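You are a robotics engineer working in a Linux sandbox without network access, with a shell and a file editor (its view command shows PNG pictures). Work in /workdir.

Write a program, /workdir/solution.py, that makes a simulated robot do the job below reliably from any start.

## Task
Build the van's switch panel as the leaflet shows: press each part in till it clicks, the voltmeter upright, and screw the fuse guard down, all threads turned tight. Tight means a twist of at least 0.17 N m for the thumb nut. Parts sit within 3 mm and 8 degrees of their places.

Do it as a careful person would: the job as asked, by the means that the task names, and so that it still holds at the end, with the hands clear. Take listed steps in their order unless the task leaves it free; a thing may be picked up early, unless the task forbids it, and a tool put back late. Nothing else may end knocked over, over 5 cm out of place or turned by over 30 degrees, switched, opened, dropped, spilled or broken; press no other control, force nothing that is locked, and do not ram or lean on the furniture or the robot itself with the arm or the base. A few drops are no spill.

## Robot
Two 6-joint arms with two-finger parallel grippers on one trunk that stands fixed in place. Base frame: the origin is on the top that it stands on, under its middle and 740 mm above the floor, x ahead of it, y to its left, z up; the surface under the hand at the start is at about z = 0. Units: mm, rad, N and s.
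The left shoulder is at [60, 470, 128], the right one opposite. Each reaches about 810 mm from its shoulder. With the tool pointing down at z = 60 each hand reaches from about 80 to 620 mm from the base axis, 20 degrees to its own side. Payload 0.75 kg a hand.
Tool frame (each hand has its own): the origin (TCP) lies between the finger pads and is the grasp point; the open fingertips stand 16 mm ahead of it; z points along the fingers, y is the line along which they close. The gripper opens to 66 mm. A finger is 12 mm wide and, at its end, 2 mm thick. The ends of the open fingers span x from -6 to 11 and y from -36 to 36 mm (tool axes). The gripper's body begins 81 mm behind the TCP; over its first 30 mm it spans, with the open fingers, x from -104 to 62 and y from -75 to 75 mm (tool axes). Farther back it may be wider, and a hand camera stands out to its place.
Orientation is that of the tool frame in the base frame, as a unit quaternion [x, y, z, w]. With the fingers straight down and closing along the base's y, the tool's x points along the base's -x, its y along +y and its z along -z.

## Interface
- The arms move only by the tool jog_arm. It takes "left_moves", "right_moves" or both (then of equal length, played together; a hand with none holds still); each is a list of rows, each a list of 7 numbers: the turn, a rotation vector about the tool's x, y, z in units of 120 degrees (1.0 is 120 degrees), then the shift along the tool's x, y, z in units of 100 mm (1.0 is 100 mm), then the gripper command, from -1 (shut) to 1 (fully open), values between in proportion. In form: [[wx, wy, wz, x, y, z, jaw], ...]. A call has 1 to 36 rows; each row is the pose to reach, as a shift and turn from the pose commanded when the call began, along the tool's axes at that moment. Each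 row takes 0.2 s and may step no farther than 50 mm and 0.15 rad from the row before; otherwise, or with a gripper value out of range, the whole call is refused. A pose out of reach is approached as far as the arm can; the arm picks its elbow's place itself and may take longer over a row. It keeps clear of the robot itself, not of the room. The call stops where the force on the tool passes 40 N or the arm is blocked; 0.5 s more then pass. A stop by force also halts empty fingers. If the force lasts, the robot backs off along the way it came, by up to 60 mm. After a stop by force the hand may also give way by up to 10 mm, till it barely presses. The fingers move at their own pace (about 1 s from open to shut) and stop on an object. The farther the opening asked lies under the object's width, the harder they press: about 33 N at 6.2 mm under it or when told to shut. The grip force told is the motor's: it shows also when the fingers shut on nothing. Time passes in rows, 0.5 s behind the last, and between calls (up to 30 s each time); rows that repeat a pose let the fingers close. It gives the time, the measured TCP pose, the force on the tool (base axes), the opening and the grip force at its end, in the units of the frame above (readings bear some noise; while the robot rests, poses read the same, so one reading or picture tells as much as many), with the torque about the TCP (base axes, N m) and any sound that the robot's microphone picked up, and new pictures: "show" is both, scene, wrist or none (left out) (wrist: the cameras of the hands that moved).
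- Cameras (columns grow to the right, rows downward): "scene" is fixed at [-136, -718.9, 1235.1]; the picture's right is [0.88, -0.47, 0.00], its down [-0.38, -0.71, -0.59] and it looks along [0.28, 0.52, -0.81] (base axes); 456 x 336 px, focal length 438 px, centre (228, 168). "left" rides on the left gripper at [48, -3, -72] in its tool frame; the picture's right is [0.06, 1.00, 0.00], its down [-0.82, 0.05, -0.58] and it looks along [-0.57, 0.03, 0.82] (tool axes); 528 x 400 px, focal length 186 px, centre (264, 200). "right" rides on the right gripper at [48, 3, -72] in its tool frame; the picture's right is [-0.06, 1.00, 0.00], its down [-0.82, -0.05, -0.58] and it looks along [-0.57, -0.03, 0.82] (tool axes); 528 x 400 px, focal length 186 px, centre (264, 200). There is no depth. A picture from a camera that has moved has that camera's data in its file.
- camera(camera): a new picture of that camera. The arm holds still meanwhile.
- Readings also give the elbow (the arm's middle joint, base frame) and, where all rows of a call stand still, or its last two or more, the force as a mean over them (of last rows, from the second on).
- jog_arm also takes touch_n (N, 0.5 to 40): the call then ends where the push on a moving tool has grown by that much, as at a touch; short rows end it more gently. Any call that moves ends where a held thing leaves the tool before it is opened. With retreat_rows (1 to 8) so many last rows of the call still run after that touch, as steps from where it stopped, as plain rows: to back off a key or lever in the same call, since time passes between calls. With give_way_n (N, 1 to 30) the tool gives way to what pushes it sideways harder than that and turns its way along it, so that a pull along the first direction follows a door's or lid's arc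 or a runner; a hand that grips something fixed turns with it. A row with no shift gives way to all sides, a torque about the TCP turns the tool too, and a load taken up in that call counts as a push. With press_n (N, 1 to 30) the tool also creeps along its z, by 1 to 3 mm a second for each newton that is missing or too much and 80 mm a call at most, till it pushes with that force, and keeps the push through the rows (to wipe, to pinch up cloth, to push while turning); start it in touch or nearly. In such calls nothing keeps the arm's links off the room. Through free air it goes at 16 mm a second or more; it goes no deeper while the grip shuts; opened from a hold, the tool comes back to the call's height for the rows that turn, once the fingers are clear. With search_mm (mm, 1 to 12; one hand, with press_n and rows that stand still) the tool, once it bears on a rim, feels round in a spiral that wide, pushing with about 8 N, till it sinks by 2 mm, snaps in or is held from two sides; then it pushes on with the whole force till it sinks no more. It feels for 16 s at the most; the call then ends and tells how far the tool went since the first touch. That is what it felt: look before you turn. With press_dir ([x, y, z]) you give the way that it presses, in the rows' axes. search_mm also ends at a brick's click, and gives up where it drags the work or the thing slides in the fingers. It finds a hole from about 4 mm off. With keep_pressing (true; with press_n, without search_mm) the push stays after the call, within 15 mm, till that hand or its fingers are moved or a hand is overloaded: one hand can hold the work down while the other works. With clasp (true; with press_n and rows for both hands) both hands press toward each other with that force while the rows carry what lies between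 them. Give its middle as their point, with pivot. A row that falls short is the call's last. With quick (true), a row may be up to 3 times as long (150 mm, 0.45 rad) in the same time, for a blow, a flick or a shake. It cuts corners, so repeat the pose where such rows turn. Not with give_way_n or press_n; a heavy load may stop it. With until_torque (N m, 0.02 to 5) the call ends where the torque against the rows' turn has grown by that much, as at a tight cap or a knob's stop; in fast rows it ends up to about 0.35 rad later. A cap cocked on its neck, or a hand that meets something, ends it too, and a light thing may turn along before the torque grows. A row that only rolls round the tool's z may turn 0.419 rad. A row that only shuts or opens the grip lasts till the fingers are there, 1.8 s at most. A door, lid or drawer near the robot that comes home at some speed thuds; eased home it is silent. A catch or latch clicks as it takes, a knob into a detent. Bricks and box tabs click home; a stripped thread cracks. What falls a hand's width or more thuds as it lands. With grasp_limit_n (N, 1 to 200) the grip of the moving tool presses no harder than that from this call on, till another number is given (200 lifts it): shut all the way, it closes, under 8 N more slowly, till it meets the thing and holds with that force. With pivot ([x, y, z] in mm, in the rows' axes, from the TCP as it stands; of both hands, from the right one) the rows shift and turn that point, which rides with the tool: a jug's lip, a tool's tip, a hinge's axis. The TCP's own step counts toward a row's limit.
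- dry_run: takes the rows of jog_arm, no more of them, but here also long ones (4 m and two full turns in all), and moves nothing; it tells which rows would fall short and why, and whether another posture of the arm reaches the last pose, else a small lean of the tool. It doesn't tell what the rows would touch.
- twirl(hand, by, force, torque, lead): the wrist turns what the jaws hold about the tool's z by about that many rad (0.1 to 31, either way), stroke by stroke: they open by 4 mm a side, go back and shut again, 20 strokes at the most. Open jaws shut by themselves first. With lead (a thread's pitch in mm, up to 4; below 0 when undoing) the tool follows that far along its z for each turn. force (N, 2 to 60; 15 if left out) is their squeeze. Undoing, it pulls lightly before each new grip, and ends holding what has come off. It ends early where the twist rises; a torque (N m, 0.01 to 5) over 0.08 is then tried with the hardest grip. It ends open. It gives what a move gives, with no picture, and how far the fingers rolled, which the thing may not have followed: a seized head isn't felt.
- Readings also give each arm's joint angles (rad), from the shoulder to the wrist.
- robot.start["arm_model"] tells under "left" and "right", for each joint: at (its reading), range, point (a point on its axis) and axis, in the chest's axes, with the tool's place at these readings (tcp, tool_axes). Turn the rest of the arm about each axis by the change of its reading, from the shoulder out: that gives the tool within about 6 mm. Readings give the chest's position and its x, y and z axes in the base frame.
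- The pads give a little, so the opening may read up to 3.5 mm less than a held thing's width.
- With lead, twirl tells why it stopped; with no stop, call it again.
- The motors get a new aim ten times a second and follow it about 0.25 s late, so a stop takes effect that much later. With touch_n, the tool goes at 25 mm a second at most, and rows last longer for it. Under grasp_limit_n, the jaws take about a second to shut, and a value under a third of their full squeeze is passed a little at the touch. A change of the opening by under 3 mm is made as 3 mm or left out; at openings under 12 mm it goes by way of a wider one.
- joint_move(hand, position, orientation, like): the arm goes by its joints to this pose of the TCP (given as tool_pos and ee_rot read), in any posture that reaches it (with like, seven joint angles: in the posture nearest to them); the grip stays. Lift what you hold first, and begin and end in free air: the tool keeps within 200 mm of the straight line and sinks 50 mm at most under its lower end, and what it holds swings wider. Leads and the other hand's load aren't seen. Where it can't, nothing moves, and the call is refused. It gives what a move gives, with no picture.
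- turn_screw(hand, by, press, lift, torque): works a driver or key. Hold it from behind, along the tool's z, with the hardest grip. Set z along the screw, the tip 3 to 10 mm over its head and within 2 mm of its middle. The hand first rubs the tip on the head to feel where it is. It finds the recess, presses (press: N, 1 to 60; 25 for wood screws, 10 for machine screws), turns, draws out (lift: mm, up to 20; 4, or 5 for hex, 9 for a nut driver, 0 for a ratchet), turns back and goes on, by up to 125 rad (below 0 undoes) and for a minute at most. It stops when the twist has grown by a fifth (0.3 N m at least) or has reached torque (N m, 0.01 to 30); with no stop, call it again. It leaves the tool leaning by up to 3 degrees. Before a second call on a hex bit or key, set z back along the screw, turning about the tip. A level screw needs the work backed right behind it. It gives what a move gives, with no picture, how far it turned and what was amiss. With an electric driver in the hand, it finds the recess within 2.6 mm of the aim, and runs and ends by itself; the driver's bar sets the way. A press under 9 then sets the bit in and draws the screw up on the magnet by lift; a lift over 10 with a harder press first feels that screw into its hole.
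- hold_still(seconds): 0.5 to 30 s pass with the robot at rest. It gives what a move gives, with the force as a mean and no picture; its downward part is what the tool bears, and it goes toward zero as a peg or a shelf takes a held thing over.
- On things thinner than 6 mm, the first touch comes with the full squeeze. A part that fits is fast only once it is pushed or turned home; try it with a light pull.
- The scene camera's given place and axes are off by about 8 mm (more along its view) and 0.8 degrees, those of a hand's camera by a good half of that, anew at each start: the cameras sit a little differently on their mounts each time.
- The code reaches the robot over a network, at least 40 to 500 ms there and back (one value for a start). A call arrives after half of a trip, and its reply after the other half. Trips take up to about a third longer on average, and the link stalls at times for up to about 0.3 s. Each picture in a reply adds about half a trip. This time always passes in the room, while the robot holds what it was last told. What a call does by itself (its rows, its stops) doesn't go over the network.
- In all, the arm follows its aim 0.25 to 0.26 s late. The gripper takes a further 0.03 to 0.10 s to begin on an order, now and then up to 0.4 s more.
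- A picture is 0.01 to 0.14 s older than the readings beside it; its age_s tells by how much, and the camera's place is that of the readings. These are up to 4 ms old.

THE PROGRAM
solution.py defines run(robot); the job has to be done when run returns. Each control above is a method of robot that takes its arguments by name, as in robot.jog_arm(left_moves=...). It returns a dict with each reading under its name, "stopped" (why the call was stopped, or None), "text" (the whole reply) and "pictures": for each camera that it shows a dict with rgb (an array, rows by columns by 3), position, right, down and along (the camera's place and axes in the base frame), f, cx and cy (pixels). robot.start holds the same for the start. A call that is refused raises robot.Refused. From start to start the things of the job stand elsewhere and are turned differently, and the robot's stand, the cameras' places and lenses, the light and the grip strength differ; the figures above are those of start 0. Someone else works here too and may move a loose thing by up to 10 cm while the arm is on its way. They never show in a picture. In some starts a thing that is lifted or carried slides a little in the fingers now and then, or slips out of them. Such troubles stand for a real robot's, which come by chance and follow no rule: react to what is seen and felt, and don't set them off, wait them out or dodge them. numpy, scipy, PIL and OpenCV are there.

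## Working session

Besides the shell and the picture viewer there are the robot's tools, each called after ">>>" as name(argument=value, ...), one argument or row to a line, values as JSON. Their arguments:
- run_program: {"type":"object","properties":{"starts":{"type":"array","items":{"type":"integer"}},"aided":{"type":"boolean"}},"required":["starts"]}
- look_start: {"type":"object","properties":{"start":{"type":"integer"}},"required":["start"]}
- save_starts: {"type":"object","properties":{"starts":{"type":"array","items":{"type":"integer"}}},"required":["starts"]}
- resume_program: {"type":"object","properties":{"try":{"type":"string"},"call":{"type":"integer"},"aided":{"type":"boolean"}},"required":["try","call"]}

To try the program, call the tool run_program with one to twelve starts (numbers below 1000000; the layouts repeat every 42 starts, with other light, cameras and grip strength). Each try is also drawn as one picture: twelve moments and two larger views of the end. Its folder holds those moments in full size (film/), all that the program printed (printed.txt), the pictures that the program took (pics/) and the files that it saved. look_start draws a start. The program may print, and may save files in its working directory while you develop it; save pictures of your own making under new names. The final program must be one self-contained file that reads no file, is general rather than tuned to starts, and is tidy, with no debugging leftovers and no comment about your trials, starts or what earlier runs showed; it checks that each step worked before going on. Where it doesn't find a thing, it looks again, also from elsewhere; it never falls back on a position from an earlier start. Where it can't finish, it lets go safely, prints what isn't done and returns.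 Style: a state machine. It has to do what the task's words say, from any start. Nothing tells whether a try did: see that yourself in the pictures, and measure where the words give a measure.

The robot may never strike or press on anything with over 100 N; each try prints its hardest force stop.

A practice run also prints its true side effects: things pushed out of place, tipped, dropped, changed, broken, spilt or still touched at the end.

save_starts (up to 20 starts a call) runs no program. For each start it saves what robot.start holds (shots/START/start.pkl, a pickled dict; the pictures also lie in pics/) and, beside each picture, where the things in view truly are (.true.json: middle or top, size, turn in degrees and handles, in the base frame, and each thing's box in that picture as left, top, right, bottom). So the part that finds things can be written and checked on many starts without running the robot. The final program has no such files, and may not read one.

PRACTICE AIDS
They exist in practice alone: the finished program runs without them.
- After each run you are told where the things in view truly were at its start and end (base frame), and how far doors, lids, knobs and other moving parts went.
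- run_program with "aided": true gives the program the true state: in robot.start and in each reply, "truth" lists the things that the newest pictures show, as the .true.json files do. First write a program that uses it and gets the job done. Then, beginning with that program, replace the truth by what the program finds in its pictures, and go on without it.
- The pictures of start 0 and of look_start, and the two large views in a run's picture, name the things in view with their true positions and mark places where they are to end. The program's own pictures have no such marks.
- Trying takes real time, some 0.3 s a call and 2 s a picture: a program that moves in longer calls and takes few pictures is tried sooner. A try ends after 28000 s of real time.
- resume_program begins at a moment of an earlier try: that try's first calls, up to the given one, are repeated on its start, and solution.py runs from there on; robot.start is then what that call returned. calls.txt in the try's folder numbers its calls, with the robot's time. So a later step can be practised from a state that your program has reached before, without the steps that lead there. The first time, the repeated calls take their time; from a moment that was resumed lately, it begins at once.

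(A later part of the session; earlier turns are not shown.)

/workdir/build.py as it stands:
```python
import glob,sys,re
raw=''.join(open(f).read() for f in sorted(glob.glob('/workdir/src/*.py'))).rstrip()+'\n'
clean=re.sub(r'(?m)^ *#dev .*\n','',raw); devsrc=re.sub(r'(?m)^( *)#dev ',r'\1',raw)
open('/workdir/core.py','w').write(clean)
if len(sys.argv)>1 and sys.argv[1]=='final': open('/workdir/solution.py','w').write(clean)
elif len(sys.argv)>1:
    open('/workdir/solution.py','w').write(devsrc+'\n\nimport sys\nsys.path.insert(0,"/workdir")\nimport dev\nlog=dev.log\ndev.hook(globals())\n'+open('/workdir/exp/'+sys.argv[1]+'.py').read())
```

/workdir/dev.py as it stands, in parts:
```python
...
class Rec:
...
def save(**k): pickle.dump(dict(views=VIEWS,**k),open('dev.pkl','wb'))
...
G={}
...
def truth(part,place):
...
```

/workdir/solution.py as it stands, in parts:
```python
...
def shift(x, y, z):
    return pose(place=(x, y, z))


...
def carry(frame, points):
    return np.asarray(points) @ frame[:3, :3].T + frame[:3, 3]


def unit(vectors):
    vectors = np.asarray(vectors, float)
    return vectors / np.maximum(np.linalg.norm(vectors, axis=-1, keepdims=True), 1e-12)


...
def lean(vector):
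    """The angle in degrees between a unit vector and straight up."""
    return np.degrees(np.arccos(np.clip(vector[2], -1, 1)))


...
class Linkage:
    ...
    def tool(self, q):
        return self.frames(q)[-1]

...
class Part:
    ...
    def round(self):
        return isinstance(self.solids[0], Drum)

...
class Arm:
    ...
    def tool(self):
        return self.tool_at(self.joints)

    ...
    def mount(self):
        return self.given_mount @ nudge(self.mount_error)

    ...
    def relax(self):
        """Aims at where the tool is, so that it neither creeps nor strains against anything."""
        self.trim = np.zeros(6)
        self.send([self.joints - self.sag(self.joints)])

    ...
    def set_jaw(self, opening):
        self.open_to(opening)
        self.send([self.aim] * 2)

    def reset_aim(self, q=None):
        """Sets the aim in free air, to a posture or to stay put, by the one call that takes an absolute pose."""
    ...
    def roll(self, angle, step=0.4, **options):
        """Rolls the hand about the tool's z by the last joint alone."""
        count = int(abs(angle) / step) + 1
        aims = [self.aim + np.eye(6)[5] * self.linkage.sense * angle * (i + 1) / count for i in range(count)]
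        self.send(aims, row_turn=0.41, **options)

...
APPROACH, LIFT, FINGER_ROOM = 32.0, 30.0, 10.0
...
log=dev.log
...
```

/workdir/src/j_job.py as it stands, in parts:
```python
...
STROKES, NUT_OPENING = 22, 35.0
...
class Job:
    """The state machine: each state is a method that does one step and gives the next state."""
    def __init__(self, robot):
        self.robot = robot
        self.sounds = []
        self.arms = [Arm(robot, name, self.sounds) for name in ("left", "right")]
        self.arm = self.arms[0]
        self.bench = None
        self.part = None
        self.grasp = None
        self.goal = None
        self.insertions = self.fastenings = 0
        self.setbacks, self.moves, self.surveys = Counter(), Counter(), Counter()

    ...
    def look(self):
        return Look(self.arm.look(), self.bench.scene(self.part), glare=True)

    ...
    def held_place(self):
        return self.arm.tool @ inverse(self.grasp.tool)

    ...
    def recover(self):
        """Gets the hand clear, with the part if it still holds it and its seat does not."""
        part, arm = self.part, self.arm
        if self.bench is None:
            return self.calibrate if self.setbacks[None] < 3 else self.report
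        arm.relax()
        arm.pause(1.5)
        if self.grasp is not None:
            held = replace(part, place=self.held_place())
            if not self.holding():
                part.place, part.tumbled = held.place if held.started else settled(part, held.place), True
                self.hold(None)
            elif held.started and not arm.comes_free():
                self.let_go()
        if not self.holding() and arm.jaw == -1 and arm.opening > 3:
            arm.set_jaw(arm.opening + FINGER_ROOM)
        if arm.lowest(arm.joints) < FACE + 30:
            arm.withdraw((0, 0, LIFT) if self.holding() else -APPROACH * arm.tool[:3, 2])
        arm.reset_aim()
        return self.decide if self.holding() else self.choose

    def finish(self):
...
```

```bash
cd /workdir && python3 - <<'E'
def sub(path,old,new):
    s=open(path).read(); assert s.count(old)==1,(path,old,s.count(old)); open(path,'w').write(s.replace(old,new))
J='src/j_job.py'
sub(J,'''        arm = self.arm
        arm.set_jaw(NUT_OPENING)
        arm.roll(''','''        arm = self.arm
        arm.relax()
        arm.set_jaw(NUT_OPENING)
        arm.roll(''')
sub(J,'''else -APPROACH * arm.tool[:3, 2])
        arm.reset_aim()
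''','''else -APPROACH * arm.tool[:3, 2])
        else:
            arm.reset_aim()
''')
E
cat > exp/fy.py <<'E'
import os
START=int(os.getcwd().split('start')[-1])
class Exp(Job):
    tried=()
    def land(self):
        part=self.part
        if part.kind!='fuse': return Job.land(self)
        off=0
        if part.name not in self.tried:
            off=(0,.9,-1.6,0,-.9,1.6)[(START+len(self.tried))%6]; self.tried+=(part.name,)
        g=self.goal; self.goal=shift(off,0,0)@g
        h=Job.land(self)
        log('LAND off',off,'h',round(h,1),'tips',carry(self.held_place(),(0,0,-9.5))-carry(g,(0,0,-9.5)),self.arm.name,'tilt',round(self.grasp.tilt),'cam',round(lean(unit((self.arm.tool@self.arm.mount())[:3,3]-g[:3,3]))))
        self.look(); log('HELD',dev.truth(part,self.held_place()))
        return h
def run(robot):
    robot=dev.Rec(robot); job=Exp(robot); dev.G['_g']['Exp']=Exp
    dev.STATE['stop']=lambda j,n: (dev.STATE.get('t') or 0)>3600
    try: job.run(job.calibrate)
    finally: dev.save()
E
python3 build.py fy && python3 -c "import ast;ast.parse(open('solution.py').read())"
```

```text
(no output)
```

```bash
cd /workdir && grep -n "look=True" src/*.py | cut -c1-150; python3 - <<'E'
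import ast,builtins
src=open('solution.py').read(); t=ast.parse(src)
defined={n.id for n in ast.walk(t) if isinstance(n,ast.Name) and isinstance(n.ctx,ast.Store)}|{n.name for n in ast.walk(t) if isinstance(n,(ast.FunctionDef,ast.ClassDef))}|{a.arg for n in ast.walk(t) if isinstance(n,ast.arguments) for a in n.args+n.kwonlyargs+[x for x in(n.vararg,n.kwarg) if x]}|{(a.asname or a.name) for n in ast.walk(t) if isinstance(n,(ast.Import,ast.ImportFrom)) for a in n.names}|set(dir(builtins))|{n.name for n in ast.walk(t) if isinstance(n,ast.ExceptHandler)}
print({n.id for n in ast.walk(t) if isinstance(n,ast.Name)}-defined)
attrs={n.attr for n in ast.walk(t) if isinstance(n,ast.Attribute) and isinstance(n.ctx,ast.Store)}|defined
print({n.attr for n in ast.walk(t) if isinstance(n,ast.Attribute) and ast.unparse(n.value) in('self','arm','part','self.arm','self.part','bench','self.bench')}-attrs)
E
```

```text
src/g_look.py:31:        views.append(arm.follow(arm.swing(arm.joints, arm.posture(shift(x, arm.side * y, 230) @ DOWN)), look=True))
src/g_look.py:40:            views.append(arm.follow(arm.swing(arm.joints, q), look=True))
src/j_job.py:134:            looks += bench.looks([arm.travel(bench.scene(), q, look=True) for q in postures])
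src/j_job.py:164:        looks = bench.looks([arm.travel(bench.scene(), q, look=True) for q in postures])
set()
set()
```

>>> run_program(
  starts=[0,3,4,7,8,10,26,40,33,19,38,17],
  aided=true,
)

```text
start 0: the program did not end by itself; ended at 691 s after 263 calls; force stops 0; side effects: none; picture: runs/027_start0/film.png
truly, at the start (base frame, mm): fuse guard middle [406.0, -302.0, 18.0], turned 93.0 degrees; rocker module middle [180.0, 392.0, 17.0], turned 173.0 degrees; rocker module middle [196.0, 271.0, 21.0], turned -17.0 degrees; rocker module middle [175.0, 180.0, 16.0], turned -172.0 degrees; rocker module middle [374.0, 304.0, 21.0], turned 13.0 degrees; blade fuse middle [411.0, 255.0, 12.0], turned 69.0 degrees; blade fuse middle [434.0, 398.0, 12.0], turned 173.0 degrees; blade fuse middle [237.0, 407.0, 12.0], turned 142.0 degrees; blade fuse middle [320.0, 323.0, 12.0], turned 8.0 degrees; voltmeter middle [216.0, -268.0, 26.0], turned -161.0 degrees; charging module middle [503.0, -289.0, 17.0], turned -89.0 degrees; outlet module middle [199.0, -198.0, 26.0], turned 79.0 degrees; dimmer knob middle [326.0, -374.0, 17.0], turned -8.0 degrees; thumb nut middle [345.0, -316.0, 16.0], turned 87.0 degrees; thumb nut middle [286.0, -456.0, 12.0], turned -33.0 degrees; switch console middle [340.0, -20.0, 45.0], turned -90.0 degrees
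truly, at the end (base frame, mm): fuse guard middle [406.0, -302.0, 18.0], turned 93.0 degrees; rocker module middle [374.0, 88.0, 48.0], turned 90.0 degrees; rocker module middle [374.0, 49.0, 48.0], turned 90.0 degrees; rocker module middle [374.0, 10.0, 48.0], turned 90.0 degrees; rocker module middle [374.0, -29.0, 48.0], turned 90.0 degrees; voltmeter middle [216.0, -268.0, 26.0], turned -161.0 degrees; charging module middle [503.0, -289.0, 17.0], turned -89.0 degrees; outlet module middle [199.0, -198.0, 26.0], turned 79.0 degrees; dimmer knob middle [326.0, -374.0, 17.0], turned -8.0 degrees; thumb nut middle [345.0, -316.0, 16.0], turned 87.0 degrees; thumb nut middle [286.0, -457.0, 11.0], turned -34.0 degrees; switch console middle [340.0, -20.0, 45.0], turned -90.0 degrees; switch kit board middle [330.0, -20.0, 11.0], turned -90.0 degrees; switch panel leaflet middle [587.0, 18.0, 133.0], turned -91.0 degrees

start 3: the program ran to its end; ended at 3147 s after 1281 calls; force stops 0; side effects: none; picture: runs/027_start3/film.png
truly, at the start (base frame, mm): fuse guard middle [406.0, -409.0, 18.0], turned 72.0 degrees; rocker module middle [308.0, 378.0, 21.0], turned 44.0 degrees; rocker module middle [195.0, 246.0, 21.0], turned -67.0 degrees; rocker module middle [298.0, 303.0, 21.0], turned 96.0 degrees; rocker module middle [409.0, 285.0, 21.0], turned 154.0 degrees; blade fuse middle [185.0, 178.0, 7.0], turned -91.0 degrees; blade fuse middle [181.0, 56.0, 7.0], turned -53.0 degrees; blade fuse middle [411.0, 369.0, 12.0], turned 81.0 degrees; blade fuse middle [388.0, 407.0, 12.0], turned 106.0 degrees; voltmeter middle [163.0, -171.0, 16.0], turned -85.0 degrees; charging module middle [220.0, -392.0, 26.0], turned -76.0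 degrees; outlet module middle [379.0, -248.0, 26.0], turned 67.0 degrees; dimmer knob middle [302.0, -442.0, 17.0], turned 65.0 degrees; thumb nut middle [223.0, -252.0, 16.0], turned 58.0 degrees; thumb nut middle [439.0, -267.0, 16.0], turned 3.0 degrees; switch console middle [340.0, -20.0, 45.0], turned -90.0 degrees
truly, at the end (base frame, mm): fuse guard middle [293.0, 30.0, 62.0], turned 90.0 degrees; rocker module middle [373.0, 88.0, 48.0], turned 90.0 degrees; rocker module middle [373.0, 49.0, 48.0], turned 90.0 degrees; rocker module middle [374.0, 10.0, 48.0], turned 89.0 degrees; rocker module middle [373.0, -29.0, 48.0], turned 91.0 degrees; blade fuse middle [293.0, 88.0, 56.0], turned 90.0 degrees; blade fuse middle [293.0, 49.0, 56.0], turned 90.0 degrees; voltmeter middle [373.0, -98.0, 46.0], turned -90.0 degrees; charging module middle [373.0, -150.0, 46.0], turned 56.0 degrees; outlet module middle [299.0, -150.0, 46.0], turned 33.0 degrees; dimmer knob middle [299.0, -105.0, 64.0], turned -116.0 degrees; thumb nut middle [293.0, -61.0, 77.0], turned -176.0 degrees; thumb nut middle [293.0, 120.0, 77.0], turned -170.0 degrees; orange t-shirt middle [398.0, -757.0, 32.0], its own corners (two of the hem, then the upper outer ends) [[337.0, -761.0, 2.0], [390.0, -755.0, 1.0], [431.0, -858.0, 1.0], [347.0, -682.0, 1.0]], the middle of its top edge [481.0, -766.0, 3.0], 18% lying open
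voltmeter: it does not lie as it did
voltmeter: it does not lie as it did
voltmeter: it does not lie as it did
voltmeter: it does not lie as it did
voltmeter: it does not lie as it did
orange fuse: it did not click home
red fuse: it does not lie as it did
red fuse: it has shifted in the fingers
The panel is built.

start 4: the program ran to its end; ended at 1978 s after 873 calls; force stops 0; side effects: none; picture: runs/027_start4/film.png
truly, at the start (base frame, mm): fuse guard middle [405.0, -280.0, 18.0], turned -88.0 degrees; rocker module middle [386.0, 335.0, 21.0], turned -3.0 degrees; rocker module middle [211.0, 272.0, 21.0], turned -50.0 degrees; rocker module middle [257.0, 344.0, 21.0], turned -13.0 degrees; rocker module middle [200.0, 41.0, 21.0], turned 45.0 degrees; blade fuse middle [417.0, 415.0, 12.0], turned -164.0 degrees; blade fuse middle [325.0, 445.0, 12.0], turned 10.0 degrees; blade fuse middle [283.0, 475.0, 10.0], turned -179.0 degrees; blade fuse middle [190.0, 466.0, 7.0], turned -179.0 degrees; voltmeter middle [225.0, -314.0, 26.0], turned 69.0 degrees; charging module middle [223.0, -394.0, 26.0], turned 42.0 degrees; outlet module middle [323.0, -212.0, 26.0], turned -151.0 degrees; dimmer knob middle [191.0, -173.0, 17.0], turned 135.0 degrees; thumb nut middle [461.0, -269.0, 16.0], turned -161.0 degrees; thumb nut middle [469.0, -320.0, 16.0], turned -131.0 degrees; switch console middle [340.0, 30.0, 45.0], turned -90.0 degrees
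truly, at the end (base frame, mm): fuse guard middle [405.0, -280.0, 18.0], turned -88.0 degrees; rocker module middle [374.0, 99.0, 48.0], turned 90.0 degrees; rocker module middle [374.0, 60.0, 48.0], turned 90.0 degrees; rocker module middle [374.0, 21.0, 48.0], turned -90.0 degrees; blade fuse middle [190.0, 468.0, 6.0], turned -179.0 degrees; voltmeter middle [374.0, -48.0, 46.0], turned -90.0 degrees; charging module middle [374.0, -100.0, 46.0], turned 152.0 degrees; outlet module middle [300.0, -100.0, 46.0], turned 146.0 degrees; dimmer knob middle [300.0, -55.0, 64.0], turned -168.0 degrees; orange t-shirt middle [398.0, -707.0, 32.0], its own corners (two of the hem, then the upper outer ends) [[337.0, -711.0, 2.0], [390.0, -705.0, 1.0], [431.0, -808.0, 1.0], [347.0, -632.0, 1.0]], the middle of its top edge [481.0, -716.0, 3.0], 18% lying open
orange fuse: it did not click home
red fuse: it has shifted in the fingers
red fuse: it is not where it was seen
blue fuse: there is no way to grip it
blue fuse: there is no way to grip it
blue fuse: there is no way to grip it
blue fuse: there is no way to grip it
blue fuse: there is no way to grip it
blue fuse: there is no way to grip it
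blue fuse: there is no way to grip it
blue fuse: there is no way to grip it
blue fuse: there is no way to grip it
blue fuse: there is no way to grip it
blue fuse: there is no way to grip it
blue fuse: there is no way to grip it
blue fuse: there is no way to grip it
blue fuse: there is no way to grip it
Not done: blue fuse, guard, left nut, right nut

start 7: the program ran to its end; ended at 2538 s after 949 calls; force stops 9, the hardest at 49 N; side effects: none; picture: runs/027_start7/film.png
truly, at the start (base frame, mm): fuse guard middle [439.0, -391.0, 18.0], turned 70.0 degrees; rocker module middle [193.0, -75.0, 21.0], turned -122.0 degrees; rocker module middle [223.0, 168.0, 21.0], turned 38.0 degrees; rocker module middle [175.0, 245.0, 17.0], turned 172.0 degrees; rocker module middle [289.0, 245.0, 21.0], turned 112.0 degrees; blade fuse middle [272.0, 159.0, 12.0], turned 0.0 degrees; blade fuse middle [423.0, 265.0, 12.0], turned -27.0 degrees; blade fuse middle [177.0, 403.0, 3.0], turned 165.0 degrees; blade fuse middle [388.0, 279.0, 12.0], turned 28.0 degrees; voltmeter middle [213.0, -353.0, 26.0], turned 7.0 degrees; charging module middle [231.0, -427.0, 26.0], turned -100.0 degrees; outlet module middle [305.0, -306.0, 26.0], turned -119.0 degrees; dimmer knob middle [191.0, 28.0, 17.0], turned 60.0 degrees; thumb nut middle [281.0, -461.0, 9.0], turned -22.0 degrees; thumb nut middle [301.0, -399.0, 16.0], turned -108.0 degrees; switch console middle [340.0, -20.0, 45.0], turned -90.0 degrees
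truly, at the end (base frame, mm): fuse guard middle [439.0, -391.0, 18.0], turned 70.0 degrees; rocker module middle [374.0, 87.0, 48.0], turned 90.0 degrees; rocker module middle [374.0, 48.0, 48.0], turned 90.0 degrees; rocker module middle [374.0, 9.0, 48.0], turned -90.0 degrees; rocker module middle [374.0, -30.0, 48.0], turned -91.0 degrees; voltmeter middle [374.0, -99.0, 46.0], turned -90.0 degrees; charging module middle [374.0, -151.0, 46.0], turned -32.0 degrees; outlet module middle [300.0, -151.0, 46.0], turned 23.0 degrees; dimmer knob middle [300.0, -106.0, 64.0], turned 106.0 degrees; thumb nut middle [281.0, -461.0, 8.0], turned -21.0 degrees; thumb nut middle [301.0, -399.0, 16.0], turned -108.0 degrees; orange t-shirt middle [398.0, -757.0, 32.0], its own corners (two of the hem, then the upper outer ends) [[337.0, -761.0, 2.0], [390.0, -755.0, 1.0], [431.0, -858.0, 1.0], [347.0, -682.0, 1.0]], the middle of its top edge [481.0, -766.0, 3.0], 18% lying open
orange fuse: the left arm was stopped: stopped in row 3 (left hand): the held thing left the tool; the commanded pose is now the measured one
red fuse: it has shifted in the fingers
red fuse: it did not click home
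red fuse: it has shifted in the fingers
red fuse: it is not where it was seen
red fuse: the left arm was stopped: stopped in row 2 (left hand): the force on the tool passed its limit at 41 N (the readings are from after the stop); the commanded pose is now the measured one
red fuse: it is not where it was seen
red fuse: the left arm was stopped: stopped in row 36 (left hand): the force on the tool passed its limit at 48 N (the readings are from after the stop) (hand on the robot's body); the commanded pose is now the measured one
red fuse: the left arm was stopped: stopped in row 10 (left hand): the force on the tool passed its limit at 47 N (the readings are from after the stop) (hand on the robot's body); the commanded pose is now the measured one
red fuse: the left arm was stopped: stopped in row 10 (left hand): the force on the tool passed its limit at 48 N (the readings are from after the stop) (hand on the robot's body); the commanded pose is now the measured one
red fuse: the left arm was stopped: stopped in row 10 (left hand): the force on the tool passed its limit at 49 N (the readings are from after the stop) (hand on the robot's body); the commanded pose is now the measured one
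red fuse: the left arm was stopped: stopped in row 10 (left hand): the force on the tool passed its limit at 48 N (the readings are from after the stop) (hand on the robot's body); the commanded pose is now the measured one
red fuse: the left arm was stopped: stopped in row 10 (left hand): the force on the tool passed its limit at 49 N (the readings are from after the stop) (hand on the robot's body); the commanded pose is now the measured one
red fuse: the left arm was stopped: stopped in row 10 (left hand): the force on the tool passed its limit at 48 N (the readings are from after the stop) (hand on the robot's body); the commanded pose is now the measured one
red fuse: the left arm was stopped: stopped in row 10 (left hand): the force on the tool passed its limit at 47 N (the readings are from after the stop) (hand on the robot's body); the commanded pose is now the measured one
Not done: red fuse, brown fuse, blue fuse, guard, left nut, right nut

start 8: the program ran to its end; ended at 3072 s after 928 calls; force stops 0; side effects: none; picture: runs/027_start8/film.png
truly, at the start (base frame, mm): fuse guard middle [295.0, -321.0, 18.0], turned -178.0 degrees; rocker module middle [175.0, 256.0, 15.0], turned -180.0 degrees; rocker module middle [448.0, 290.0, 21.0], turned -64.0 degrees; rocker module middle [223.0, 190.0, 21.0], turned -151.0 degrees; rocker module middle [176.0, 389.0, 17.0], turned -163.0 degrees; blade fuse middle [187.0, 46.0, 10.0], turned -43.0 degrees; blade fuse middle [225.0, 307.0, 12.0], turned -18.0 degrees; blade fuse middle [213.0, 130.0, 12.0], turned -4.0 degrees; blade fuse middle [361.0, 353.0, 12.0], turned 25.0 degrees; voltmeter middle [211.0, -5.0, 26.0], turned 166.0 degrees; charging module middle [242.0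, -482.0, 16.0], turned 175.0 degrees; dimmer knob middle [194.0, -382.0, 17.0], turned 124.0 degrees; thumb nut middle [181.0, -437.0, 10.0], turned 44.0 degrees; thumb nut middle [325.0, -386.0, 16.0], turned -90.0 degrees; switch console middle [340.0, -20.0, 45.0], turned -90.0 degrees; switch kit board middle [330.0, -20.0, 11.0], turned -90.0 degrees
truly, at the end (base frame, mm): fuse guard middle [295.0, -321.0, 18.0], turned -178.0 degrees; rocker module middle [374.0, 88.0, 48.0], turned 90.0 degrees; rocker module middle [374.0, 49.0, 48.0], turned 90.0 degrees; rocker module middle [374.0, 10.0, 48.0], turned 90.0 degrees; rocker module middle [374.0, -29.0, 48.0], turned 90.0 degrees; blade fuse middle [294.0, 91.0, 62.0], turned 90.0 degrees; blade fuse middle [225.0, 308.0, 12.0], turned -18.0 degrees; blade fuse middle [214.0, 130.0, 12.0], turned -4.0 degrees; blade fuse middle [361.0, 353.0, 12.0], turned 25.0 degrees; voltmeter middle [374.0, -98.0, 46.0], turned -90.0 degrees; charging module middle [374.0, -150.0, 46.0], turned 100.0 degrees; outlet module middle [300.0, -150.0, 46.0], turned -101.0 degrees; dimmer knob middle [300.0, -105.0, 64.0], turned -164.0 degrees; thumb nut middle [181.0, -437.0, 10.0], turned 42.0 degrees; thumb nut middle [325.0, -386.0, 16.0], turned -90.0 degrees; orange t-shirt middle [398.0, -757.0, 32.0], its own corners (two of the hem, then the upper outer ends) [[337.0, -761.0, 2.0], [390.0, -755.0, 1.0], [431.0, -858.0, 1.0], [347.0, -682.0, 1.0]], the middle of its top edge [481.0, -766.0, 3.0], 18% lying open
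charger: the right arm was stopped: stopped in row 7 (right hand): the held thing left the tool; the commanded pose is now the measured one
outlet: it is not where it was seen
outlet: it is not where it was seen
outlet: it is not where it was seen
outlet: it is not where it was seen
outlet: it is not where it was seen
outlet: it is not where it was seen
orange fuse: it has shifted in the fingers
orange fuse: it did not click home
orange fuse: it is not where it was seen
orange fuse: it is not where it was seen
Not done: orange fuse, red fuse, brown fuse, blue fuse, guard, left nut, right nut

start 10: the program ran to its end; ended at 2762 s after 1024 calls; force stops 0; side effects: none; picture: runs/027_start10/film.png
truly, at the start (base frame, mm): fuse guard middle [368.0, -497.0, 18.0], turned 124.0 degrees; rocker module middle [229.0, -8.0, 21.0], turned -12.0 degrees; rocker module middle [192.0, 194.0, 20.0], turned 100.0 degrees; rocker module middle [433.0, 338.0, 21.0], turned -48.0 degrees; rocker module middle [213.0, 125.0, 21.0], turned 37.0 degrees; blade fuse middle [173.0, 24.0, 3.0], turned 119.0 degrees; blade fuse middle [375.0, 357.0, 12.0], turned -64.0 degrees; blade fuse middle [447.0, 255.0, 12.0], turned 32.0 degrees; blade fuse middle [222.0, 55.0, 12.0], turned -102.0 degrees; voltmeter middle [219.0, -72.0, 26.0], turned -174.0 degrees; charging module middle [206.0, -472.0, 26.0], turned -37.0 degrees; outlet module middle [210.0, -357.0, 26.0], turned 160.0 degrees; dimmer knob middle [264.0, -398.0, 17.0], turned 93.0 degrees; thumb nut middle [482.0, -350.0, 12.0], turned 94.0 degrees; thumb nut middle [235.0, -174.0, 16.0], turned -93.0 degrees; switch console middle [340.0, -70.0, 45.0], turned -90.0 degrees
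truly, at the end (base frame, mm): fuse guard middle [368.0, -497.0, 18.0], turned 124.0 degrees; rocker module middle [374.0, 38.0, 48.0], turned 90.0 degrees; rocker module middle [375.0, -1.0, 48.0], turned 90.0 degrees; rocker module middle [374.0, -40.0, 48.0], turned 90.0 degrees; rocker module middle [374.0, -79.0, 48.0], turned -90.0 degrees; blade fuse middle [294.0, 38.0, 56.0], turned 90.0 degrees; blade fuse middle [294.0, 1.0, 62.0], turned 90.0 degrees; blade fuse middle [223.0, 55.0, 12.0], turned -102.0 degrees; voltmeter middle [374.0, -148.0, 46.0], turned -88.0 degrees; charging module middle [374.0, -200.0, 46.0], turned 67.0 degrees; outlet module middle [300.0, -200.0, 46.0], turned 117.0 degrees; dimmer knob middle [300.0, -155.0, 64.0], turned -116.0 degrees; thumb nut middle [482.0, -350.0, 12.0], turned 94.0 degrees; thumb nut middle [235.0, -174.0, 16.0], turned -93.0 degrees; orange t-shirt middle [398.0, -807.0, 32.0], its own corners (two of the hem, then the upper outer ends) [[337.0, -811.0, 2.0], [390.0, -805.0, 1.0], [431.0, -908.0, 1.0], [347.0, -732.0, 1.0]], the middle of its top edge [481.0, -816.0, 3.0], 18% lying open
yellow rocker: it has shifted in the fingers
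green rocker: it is not where it was seen
orange fuse: the fingers met something on their way
orange fuse: it has shifted in the fingers
red fuse: it has shifted in the fingers
red fuse: it did not click home
red fuse: it is not where it was seen
red fuse: it is not where it was seen
Not done: red fuse, brown fuse, blue fuse, guard, left nut, right nut

start 26: the program ran to its end; ended at 3217 s after 1296 calls; force stops 0; side effects: none; picture: runs/027_start26/film.png
truly, at the start (base frame, mm): fuse guard middle [357.0, -438.0, 18.0], turned 3.0 degrees; rocker module middle [192.0, 54.0, 21.0], turned -76.0 degrees; rocker module middle [389.0, 320.0, 21.0], turned 127.0 degrees; rocker module middle [439.0, 241.0, 21.0], turned -120.0 degrees; rocker module middle [291.0, 305.0, 21.0], turned -172.0 degrees; blade fuse middle [290.0, 226.0, 12.0], turned 96.0 degrees; blade fuse middle [207.0, 303.0, 12.0], turned -173.0 degrees; blade fuse middle [446.0, 337.0, 12.0], turned -117.0 degrees; blade fuse middle [262.0, 185.0, 12.0], turned -85.0 degrees; voltmeter middle [154.0, -367.0, 16.0], turned -53.0 degrees; charging module middle [345.0, -241.0, 26.0], turned -91.0 degrees; outlet module middle [417.0, -273.0, 26.0], turned 69.0 degrees; dimmer knob middle [456.0, -329.0, 17.0], turned 55.0 degrees; thumb nut middle [197.0, -295.0, 16.0], turned -95.0 degrees; thumb nut middle [208.0, -129.0, 16.0], turned -76.0 degrees; switch console middle [340.0, -20.0, 45.0], turned -90.0 degrees
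truly, at the end (base frame, mm): fuse guard middle [293.0, 28.0, 62.0], turned 90.0 degrees; rocker module middle [373.0, 87.0, 48.0], turned -90.0 degrees; rocker module middle [373.0, 48.0, 48.0], turned 89.0 degrees; rocker module middle [373.0, 9.0, 48.0], turned 90.0 degrees; rocker module middle [373.0, -30.0, 48.0], turned 90.0 degrees; blade fuse middle [293.0, 87.0, 56.0], turned 90.0 degrees; blade fuse middle [293.0, 48.0, 56.0], turned 90.0 degrees; voltmeter middle [373.0, -99.0, 46.0], turned -90.0 degrees; charging module middle [373.0, -151.0, 46.0], turned -169.0 degrees; outlet module middle [299.0, -151.0, 46.0], turned 10.0 degrees; dimmer knob middle [299.0, -106.0, 64.0], turned -153.0 degrees; thumb nut middle [293.0, 119.0, 77.0], turned -113.0 degrees; thumb nut middle [293.0, -62.0, 77.0], turned 123.0 degrees; orange t-shirt middle [398.0, -757.0, 32.0], its own corners (two of the hem, then the upper outer ends) [[337.0, -761.0, 2.0], [390.0, -755.0, 1.0], [431.0, -858.0, 1.0], [347.0, -682.0, 1.0]], the middle of its top edge [481.0, -766.0, 3.0], 18% lying open
voltmeter: it is not where it was seen
voltmeter: it is not where it was seen
voltmeter: it is not where it was seen
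voltmeter: it is not where it was seen
voltmeter: it is not where it was seen
voltmeter: it is not where it was seen
voltmeter: it is not where it was seen
brown fuse: it did not click home
The panel is built.

start 40: the program did not end by itself; ended at 1529 s after 460 calls; force stops 0; side effects: none; picture: runs/027_start40/film.png
truly, at the start (base frame, mm): fuse guard middle [474.0, -369.0, 18.0], turned -35.0 degrees; rocker module middle [255.0, 253.0, 26.0], turned -86.0 degrees; rocker module middle [383.0, 280.0, 21.0], turned 48.0 degrees; rocker module middle [179.0, -15.0, 18.0], turned -164.0 degrees; rocker module middle [393.0, 347.0, 21.0], turned -65.0 degrees; blade fuse middle [199.0, 74.0, 12.0], turned 46.0 degrees; blade fuse middle [224.0, 301.0, 12.0], turned -96.0 degrees; blade fuse middle [228.0, 209.0, 12.0], turned -150.0 degrees; blade fuse middle [271.0, 416.0, 8.0], turned 113.0 degrees; voltmeter middle [158.0, -372.0, 16.0], turned 86.0 degrees; charging module middle [203.0, -165.0, 26.0], turned -107.0 degrees; outlet module middle [212.0, -253.0, 26.0], turned -144.0 degrees; dimmer knob middle [261.0, -329.0, 17.0], turned -61.0 degrees; thumb nut middle [273.0, -389.0, 16.0], turned -86.0 degrees; thumb nut middle [333.0, -415.0, 16.0], turned -156.0 degrees; switch console middle [340.0, -20.0, 45.0], turned -90.0 degrees
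truly, at the end (base frame, mm): fuse guard middle [474.0, -369.0, 18.0], turned -35.0 degrees; rocker module middle [373.0, 88.0, 48.0], turned 90.0 degrees; rocker module middle [374.0, 49.0, 48.0], turned -90.0 degrees; rocker module middle [374.0, 10.0, 48.0], turned 90.0 degrees; rocker module middle [374.0, -29.0, 48.0], turned 90.0 degrees; blade fuse middle [199.0, 74.0, 12.0], turned 46.0 degrees; blade fuse middle [224.0, 301.0, 12.0], turned -96.0 degrees; blade fuse middle [228.0, 209.0, 12.0], turned -150.0 degrees; blade fuse middle [271.0, 417.0, 8.0], turned 112.0 degrees; voltmeter middle [150.0, -58.0, 17.0], turned 105.0 degrees; outlet module middle [212.0, -253.0, 26.0], turned -144.0 degrees; dimmer knob middle [261.0, -329.0, 17.0], turned -61.0 degrees; thumb nut middle [273.0, -389.0, 16.0], turned -86.0 degrees; thumb nut middle [333.0, -415.0, 16.0], turned -156.0 degrees; switch console middle [340.0, -20.0, 45.0], turned -90.0 degrees; switch kit board middle [330.0, -20.0, 11.0], turned -90.0 degrees
voltmeter: it is not where it was seen
voltmeter: it is not where it was seen
voltmeter: it is not where it was seen
voltmeter: it is not where it was seen
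voltmeter: it does not lie as it did

start 33: the program ran to its end; ended at 2182 s after 822 calls; force stops 0; side effects: none; picture: runs/027_start33/film.png
truly, at the start (base frame, mm): fuse guard middle [412.0, -431.0, 18.0], turned 111.0 degrees; rocker module middle [251.0, 384.0, 21.0], turned -20.0 degrees; rocker module middle [377.0, 357.0, 21.0], turned -160.0 degrees; rocker module middle [289.0, 199.0, 21.0], turned -112.0 degrees; rocker module middle [258.0, 262.0, 21.0], turned 74.0 degrees; blade fuse middle [357.0, 405.0, 12.0], turned 161.0 degrees; blade fuse middle [218.0, 197.0, 12.0], turned -98.0 degrees; blade fuse middle [429.0, 319.0, 12.0], turned 161.0 degrees; blade fuse middle [194.0, 166.0, 12.0], turned -132.0 degrees; voltmeter middle [461.0, -252.0, 26.0], turned 20.0 degrees; charging module middle [347.0, -292.0, 26.0], turned 123.0 degrees; outlet module middle [207.0, -15.0, 26.0], turned 5.0 degrees; dimmer knob middle [217.0, -149.0, 17.0], turned -73.0 degrees; thumb nut middle [180.0, -229.0, 9.0], turned 45.0 degrees; thumb nut middle [181.0, -377.0, 10.0], turned 14.0 degrees; switch console middle [340.0, -20.0, 45.0], turned -90.0 degrees
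truly, at the end (base frame, mm): fuse guard middle [412.0, -431.0, 18.0], turned 111.0 degrees; rocker module middle [374.0, 88.0, 48.0], turned 90.0 degrees; rocker module middle [374.0, 49.0, 48.0], turned 90.0 degrees; rocker module middle [374.0, 10.0, 48.0], turned 90.0 degrees; rocker module middle [374.0, -29.0, 48.0], turned 91.0 degrees; blade fuse middle [294.0, 88.0, 56.0], turned 89.0 degrees; blade fuse middle [194.0, 166.0, 12.0], turned -132.0 degrees; voltmeter middle [374.0, -98.0, 46.0], turned -93.0 degrees; charging module middle [374.0, -150.0, 46.0], turned 161.0 degrees; outlet module middle [300.0, -150.0, 46.0], turned 17.0 degrees; dimmer knob middle [300.0, -105.0, 64.0], turned -54.0 degrees; thumb nut middle [180.0, -229.0, 9.0], turned 45.0 degrees; thumb nut middle [181.0, -377.0, 9.0], turned 15.0 degrees; orange t-shirt middle [398.0, -757.0, 32.0], its own corners (two of the hem, then the upper outer ends) [[337.0, -761.0, 2.0], [390.0, -755.0, 1.0], [431.0, -858.0, 1.0], [347.0, -682.0, 1.0]], the middle of its top edge [481.0, -766.0, 3.0], 18% lying open
yellow rocker: it has shifted in the fingers
red fuse: it is not where it was seen
red fuse: it is not where it was seen
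Not done: red fuse, brown fuse, blue fuse, guard, left nut, right nut

start 19: the program ran to its end; ended at 2064 s after 756 calls; force stops 0; side effects: none; picture: runs/027_start19/film.png
truly, at the start (base frame, mm): fuse guard middle [405.0, -330.0, 18.0], turned -88.0 degrees; rocker module middle [181.0, 145.0, 18.0], turned 166.0 degrees; rocker module middle [183.0, 306.0, 19.0], turned -168.0 degrees; rocker module middle [176.0, -32.0, 17.0], turned -152.0 degrees; rocker module middle [423.0, 203.0, 21.0], turned 152.0 degrees; blade fuse middle [359.0, 425.0, 3.0], turned -113.0 degrees; blade fuse middle [370.0, 267.0, 12.0], turned 79.0 degrees; blade fuse middle [304.0, 235.0, 12.0], turned -50.0 degrees; blade fuse middle [434.0, 279.0, 12.0], turned 46.0 degrees; voltmeter middle [195.0, -264.0, 26.0], turned -163.0 degrees; charging module middle [351.0, -256.0, 26.0], turned -163.0 degrees; outlet module middle [259.0, -422.0, 26.0], turned 147.0 degrees; dimmer knob middle [479.0, -273.0, 13.0], turned -123.0 degrees; thumb nut middle [469.0, -347.0, 16.0], turned 169.0 degrees; thumb nut middle [332.0, -437.0, 16.0], turned 141.0 degrees; switch console middle [340.0, -20.0, 45.0], turned -90.0 degrees
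truly, at the end (base frame, mm): fuse guard middle [405.0, -330.0, 18.0], turned -88.0 degrees; rocker module middle [374.0, 88.0, 48.0], turned 90.0 degrees; rocker module middle [374.0, 49.0, 48.0], turned 90.0 degrees; rocker module middle [374.0, 10.0, 48.0], turned 90.0 degrees; rocker module middle [374.0, -29.0, 48.0], turned 90.0 degrees; blade fuse middle [294.0, 90.0, 61.0], turned 90.0 degrees; blade fuse middle [370.0, 266.0, 12.0], turned 79.0 degrees; blade fuse middle [304.0, 235.0, 12.0], turned -50.0 degrees; voltmeter middle [374.0, -98.0, 46.0], turned -91.0 degrees; charging module middle [374.0, -150.0, 46.0], turned 27.0 degrees; outlet module middle [300.0, -150.0, 46.0], turned -46.0 degrees; dimmer knob middle [300.0, -105.0, 64.0], turned 139.0 degrees; thumb nut middle [469.0, -347.0, 16.0], turned 169.0 degrees; thumb nut middle [332.0, -437.0, 16.0], turned 141.0 degrees; orange t-shirt middle [398.0, -757.0, 32.0], its own corners (two of the hem, then the upper outer ends) [[337.0, -761.0, 2.0], [390.0, -755.0, 1.0], [431.0, -858.0, 1.0], [347.0, -682.0, 1.0]], the middle of its top edge [481.0, -766.0, 3.0], 18% lying open
orange fuse: it is not where it was seen
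orange fuse: it is not where it was seen
Not done: orange fuse, red fuse, brown fuse, blue fuse, guard, left nut, right nut

start 38: the program ran to its end; ended at 3228 s after 1212 calls; force stops 1, the hardest at 42 N; side effects: none; picture: runs/027_start38/film.png
truly, at the start (base frame, mm): fuse guard middle [405.0, -330.0, 18.0], turned -88.0 degrees; rocker module middle [444.0, 262.0, 21.0], turned -44.0 degrees; rocker module middle [414.0, 329.0, 21.0], turned -160.0 degrees; rocker module middle [181.0, 264.0, 18.0], turned 171.0 degrees; blade fuse middle [186.0, 370.0, 9.0], turned -77.0 degrees; blade fuse middle [183.0, 76.0, 7.0], turned 116.0 degrees; blade fuse middle [408.0, 203.0, 12.0], turned -109.0 degrees; blade fuse middle [200.0, 211.0, 12.0], turned 138.0 degrees; voltmeter middle [312.0, -480.0, 16.0], turned 7.0 degrees; charging module middle [213.0, -438.0, 26.0], turned 75.0 degrees; outlet module middle [320.0, -338.0, 26.0], turned 97.0 degrees; dimmer knob middle [181.0, -211.0, 13.0], turned -118.0 degrees; thumb nut middle [457.0, -282.0, 16.0], turned 161.0 degrees; thumb nut middle [463.0, -334.0, 16.0], turned -156.0 degrees; switch console middle [340.0, -20.0, 45.0], turned -90.0 degrees; switch kit board middle [330.0, -20.0, 11.0], turned -90.0 degrees
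truly, at the end (base frame, mm): fuse guard middle [405.0, -330.0, 18.0], turned -88.0 degrees; rocker module middle [374.0, 87.0, 48.0], turned 91.0 degrees; rocker module middle [374.0, 48.0, 48.0], turned 91.0 degrees; rocker module middle [374.0, 9.0, 48.0], turned 90.0 degrees; rocker module middle [374.0, -30.0, 48.0], turned 90.0 degrees; blade fuse middle [200.0, 211.0, 12.0], turned 138.0 degrees; voltmeter middle [374.0, -99.0, 46.0], turned -88.0 degrees; charging module middle [374.0, -151.0, 46.0], turned 137.0 degrees; outlet module middle [300.0, -151.0, 46.0], turned 124.0 degrees; dimmer knob middle [300.0, -106.0, 64.0], turned -22.0 degrees; thumb nut middle [457.0, -282.0, 16.0], turned 161.0 degrees; thumb nut middle [463.0, -334.0, 16.0], turned -156.0 degrees; orange t-shirt middle [398.0, -757.0, 32.0], its own corners (two of the hem, then the upper outer ends) [[337.0, -761.0, 2.0], [390.0, -755.0, 1.0], [431.0, -858.0, 1.0], [347.0, -682.0, 1.0]], the middle of its top edge [481.0, -766.0, 3.0], 18% lying open
voltmeter: it is not where it was seen
voltmeter: it is not where it was seen
voltmeter: it does not lie as it did
voltmeter: it does not lie as it did
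voltmeter: it does not lie as it did
voltmeter: it does not lie as it did
voltmeter: it does not lie as it did
voltmeter: it has shifted in the fingers
red fuse: it did not click home
red fuse: it is not where it was seen
red fuse: it did not click home
red fuse: the left arm was stopped: stopped in row 2 (left hand): the force on the tool passed its limit at 42 N (the readings are from after the stop); the commanded pose is now the measured one
brown fuse: it is not where it was seen
brown fuse: it is not where it was seen
brown fuse: it is not where it was seen
brown fuse: it is not where it was seen
brown fuse: the left arm fell short of its aim
brown fuse: the left arm fell short of its aim
brown fuse: the left arm fell short of its aim
brown fuse: the left arm fell short of its aim
brown fuse: the left arm fell short of its aim
brown fuse: the left arm fell short of its aim
brown fuse: the left arm fell short of its aim
brown fuse: the left arm fell short of its aim
brown fuse: the left arm fell short of its aim
brown fuse: the left arm fell short of its aim
Not done: brown fuse, blue fuse, guard, left nut, right nut

start 17: the program did not end by itself; ended at 682 s after 242 calls; force stops 0; side effects: none; picture: runs/027_start17/film.png
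truly, at the start (base frame, mm): fuse guard middle [405.0, -280.0, 18.0], turned -88.0 degrees; rocker module middle [285.0, 416.0, 21.0], turned -80.0 degrees; rocker module middle [370.0, 429.0, 21.0], turned -169.0 degrees; rocker module middle [230.0, 42.0, 21.0], turned -5.0 degrees; rocker module middle [301.0, 231.0, 21.0], turned -55.0 degrees; blade fuse middle [241.0, 204.0, 12.0], turned -106.0 degrees; blade fuse middle [163.0, 270.0, 3.0], turned 51.0 degrees; blade fuse middle [294.0, 362.0, 12.0], turned -101.0 degrees; blade fuse middle [407.0, 320.0, 12.0], turned 23.0 degrees; voltmeter middle [197.0, -204.0, 26.0], turned -143.0 degrees; charging module middle [310.0, -322.0, 26.0], turned -102.0 degrees; outlet module middle [163.0, -344.0, 16.0], turned 81.0 degrees; dimmer knob middle [204.0, -420.0, 12.0], turned 0.0 degrees; thumb nut middle [350.0, -275.0, 16.0], turned -177.0 degrees; thumb nut middle [459.0, -244.0, 16.0], turned -89.0 degrees; switch console middle [340.0, 30.0, 45.0], turned -90.0 degrees
truly, at the end (base frame, mm): fuse guard middle [405.0, -280.0, 18.0], turned -88.0 degrees; rocker module middle [374.0, 138.0, 48.0], turned 90.0 degrees; rocker module middle [374.0, 99.0, 48.0], turned 90.0 degrees; rocker module middle [374.0, 60.0, 48.0], turned 90.0 degrees; rocker module middle [374.0, 21.0, 49.0], turned 90.0 degrees; blade fuse middle [163.0, 270.0, 3.0], turned 51.0 degrees; blade fuse middle [294.0, 362.0, 12.0], turned -101.0 degrees; voltmeter middle [197.0, -204.0, 26.0], turned -143.0 degrees; charging module middle [310.0, -322.0, 26.0], turned -102.0 degrees; outlet module middle [163.0, -344.0, 16.0], turned 81.0 degrees; dimmer knob middle [204.0, -420.0, 12.0], turned 0.0 degrees; thumb nut middle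 [350.0, -275.0, 16.0], turned -177.0 degrees; thumb nut middle [459.0, -244.0, 16.0], turned -89.0 degrees; switch console middle [340.0, 30.0, 45.0], turned -90.0 degrees; switch kit board middle [330.0, 30.0, 11.0], turned -90.0 degrees
```

```bash
cd /workdir
for s in 0 17 40; do echo "--- $s"; tail -5 runs/027_start$s/log.txt | cut -c1-200; tail -3 runs/027_start$s/printed.txt | cut -c1-300; tail -2 runs/027_start$s/calls.txt; ls -la runs/027_start$s | head -12 | tail -9; done; free -m; nproc
```

```text
--- 0
push 16.0 [0.37 0.26 0.19] [-0.49 -0.07] [ 0.8 -1.  19.2] ['snap']
== done [red rocker] call 258 t 669.3 cpu 75 view 75
== choose [red rocker] call 258 t 669.3 cpu 75 view 75
== locate [voltmeter] call 258 t 669.3 cpu 75 view 75
close v75 q 0.58 [-124.6 -247.9   25.6] [-1.21  0.5  -1.31] 1 truth [-124. -248.   26.] yaw -161.0 tilt 0
262 685.3 s jog_arm
263 690.5 s jog_arm
-rw-r--r--  1 agent agent    5141 Jan  1  1970 calls.txt
drwxr-xr-x  2 agent agent    4096 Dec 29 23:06 f
drwxr-xr-x  2 agent agent    4096 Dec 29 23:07 film
-rw-r--r--  1 agent agent 1419339 Jan  1  1970 film.png
-rw-r--r--  1 agent agent   10316 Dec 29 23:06 log.txt
drwxr-xr-x  2 agent agent    4096 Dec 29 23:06 m
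drwxr-xr-x  2 agent agent    4096 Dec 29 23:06 pics
-rw-r--r--  1 agent agent       0 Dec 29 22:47 printed.txt
-rw-r--r--  1 agent agent  119454 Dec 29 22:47 solution.py
--- 17
push 12.0 [ 0.98 -0.43  1.18] [0.46 0.46] [-2.3  2.9 16.8] ['snap']
== done [red rocker] call 237 t 653.3 cpu 56 view 70
== choose [red rocker] call 237 t 653.3 cpu 56 view 70
== locate [voltmeter] call 237 t 653.3 cpu 56 view 70
close v70 q 0.58 [-142.7 -233.8   26.4] [-0.39  0.57  0.31] 1 truth [-143. -234.   26.] yaw -143.0 tilt 0
241 674.7 s jog_arm
242 681.3 s jog_arm
-rw-r--r--  1 agent agent    4721 Jan  1  1970 calls.txt
drwxr-xr-x  2 agent agent    4096 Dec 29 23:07 f
drwxr-xr-x  2 agent agent    4096 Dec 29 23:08 film
-rw-r--r--  1 agent agent 1357468 Jan  1  1970 film.png
-rw-r--r--  1 agent agent    9738 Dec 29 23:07 log.txt
drwxr-xr-x  2 agent agent    4096 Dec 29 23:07 m
drwxr-xr-x  2 agent agent    4096 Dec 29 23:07 pics
-rw-r--r--  1 agent agent       0 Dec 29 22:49 printed.txt
-rw-r--r--  1 agent agent  119454 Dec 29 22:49 solution.py
--- 40
SETBACK it does not lie as it did
== recover [voltmeter] call 452 t 1501.2 cpu 156 view 180
== choose [voltmeter] call 456 t 1508.2 cpu 156 view 180
== locate [voltmeter] call 456 t 1508.2 cpu 156 view 180
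close v180 q 0.53 [-190.2  -39.    15.6] [ 0.1  -0.13 -0.84] 81 truth [-190.  -38.   17.] yaw 105.0 tilt 80
voltmeter: it is not where it was seen
voltmeter: it is not where it was seen
voltmeter: it does not lie as it did
459 1521.0 s jog_arm
460 1528.6 s jog_arm
-rw-r--r--  1 agent agent    9239 Jan  1  1970 calls.txt
drwxr-xr-x  2 agent agent    4096 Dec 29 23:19 f
drwxr-xr-x  2 agent agent    4096 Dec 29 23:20 film
-rw-r--r--  1 agent agent 1447152 Jan  1  1970 film.png
-rw-r--r--  1 agent agent   16212 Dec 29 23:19 log.txt
drwxr-xr-x  2 agent agent    4096 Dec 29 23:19 m
drwxr-xr-x  2 agent agent   20480 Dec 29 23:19 pics
-rw-r--r--  1 agent agent     193 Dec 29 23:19 printed.txt
-rw-r--r--  1 agent agent  119454 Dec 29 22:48 solution.py
               total        used        free      shared  buff/cache   available
Mem:            3984         299        3762          13          93        3685
Swap:              0           0           0
2
```

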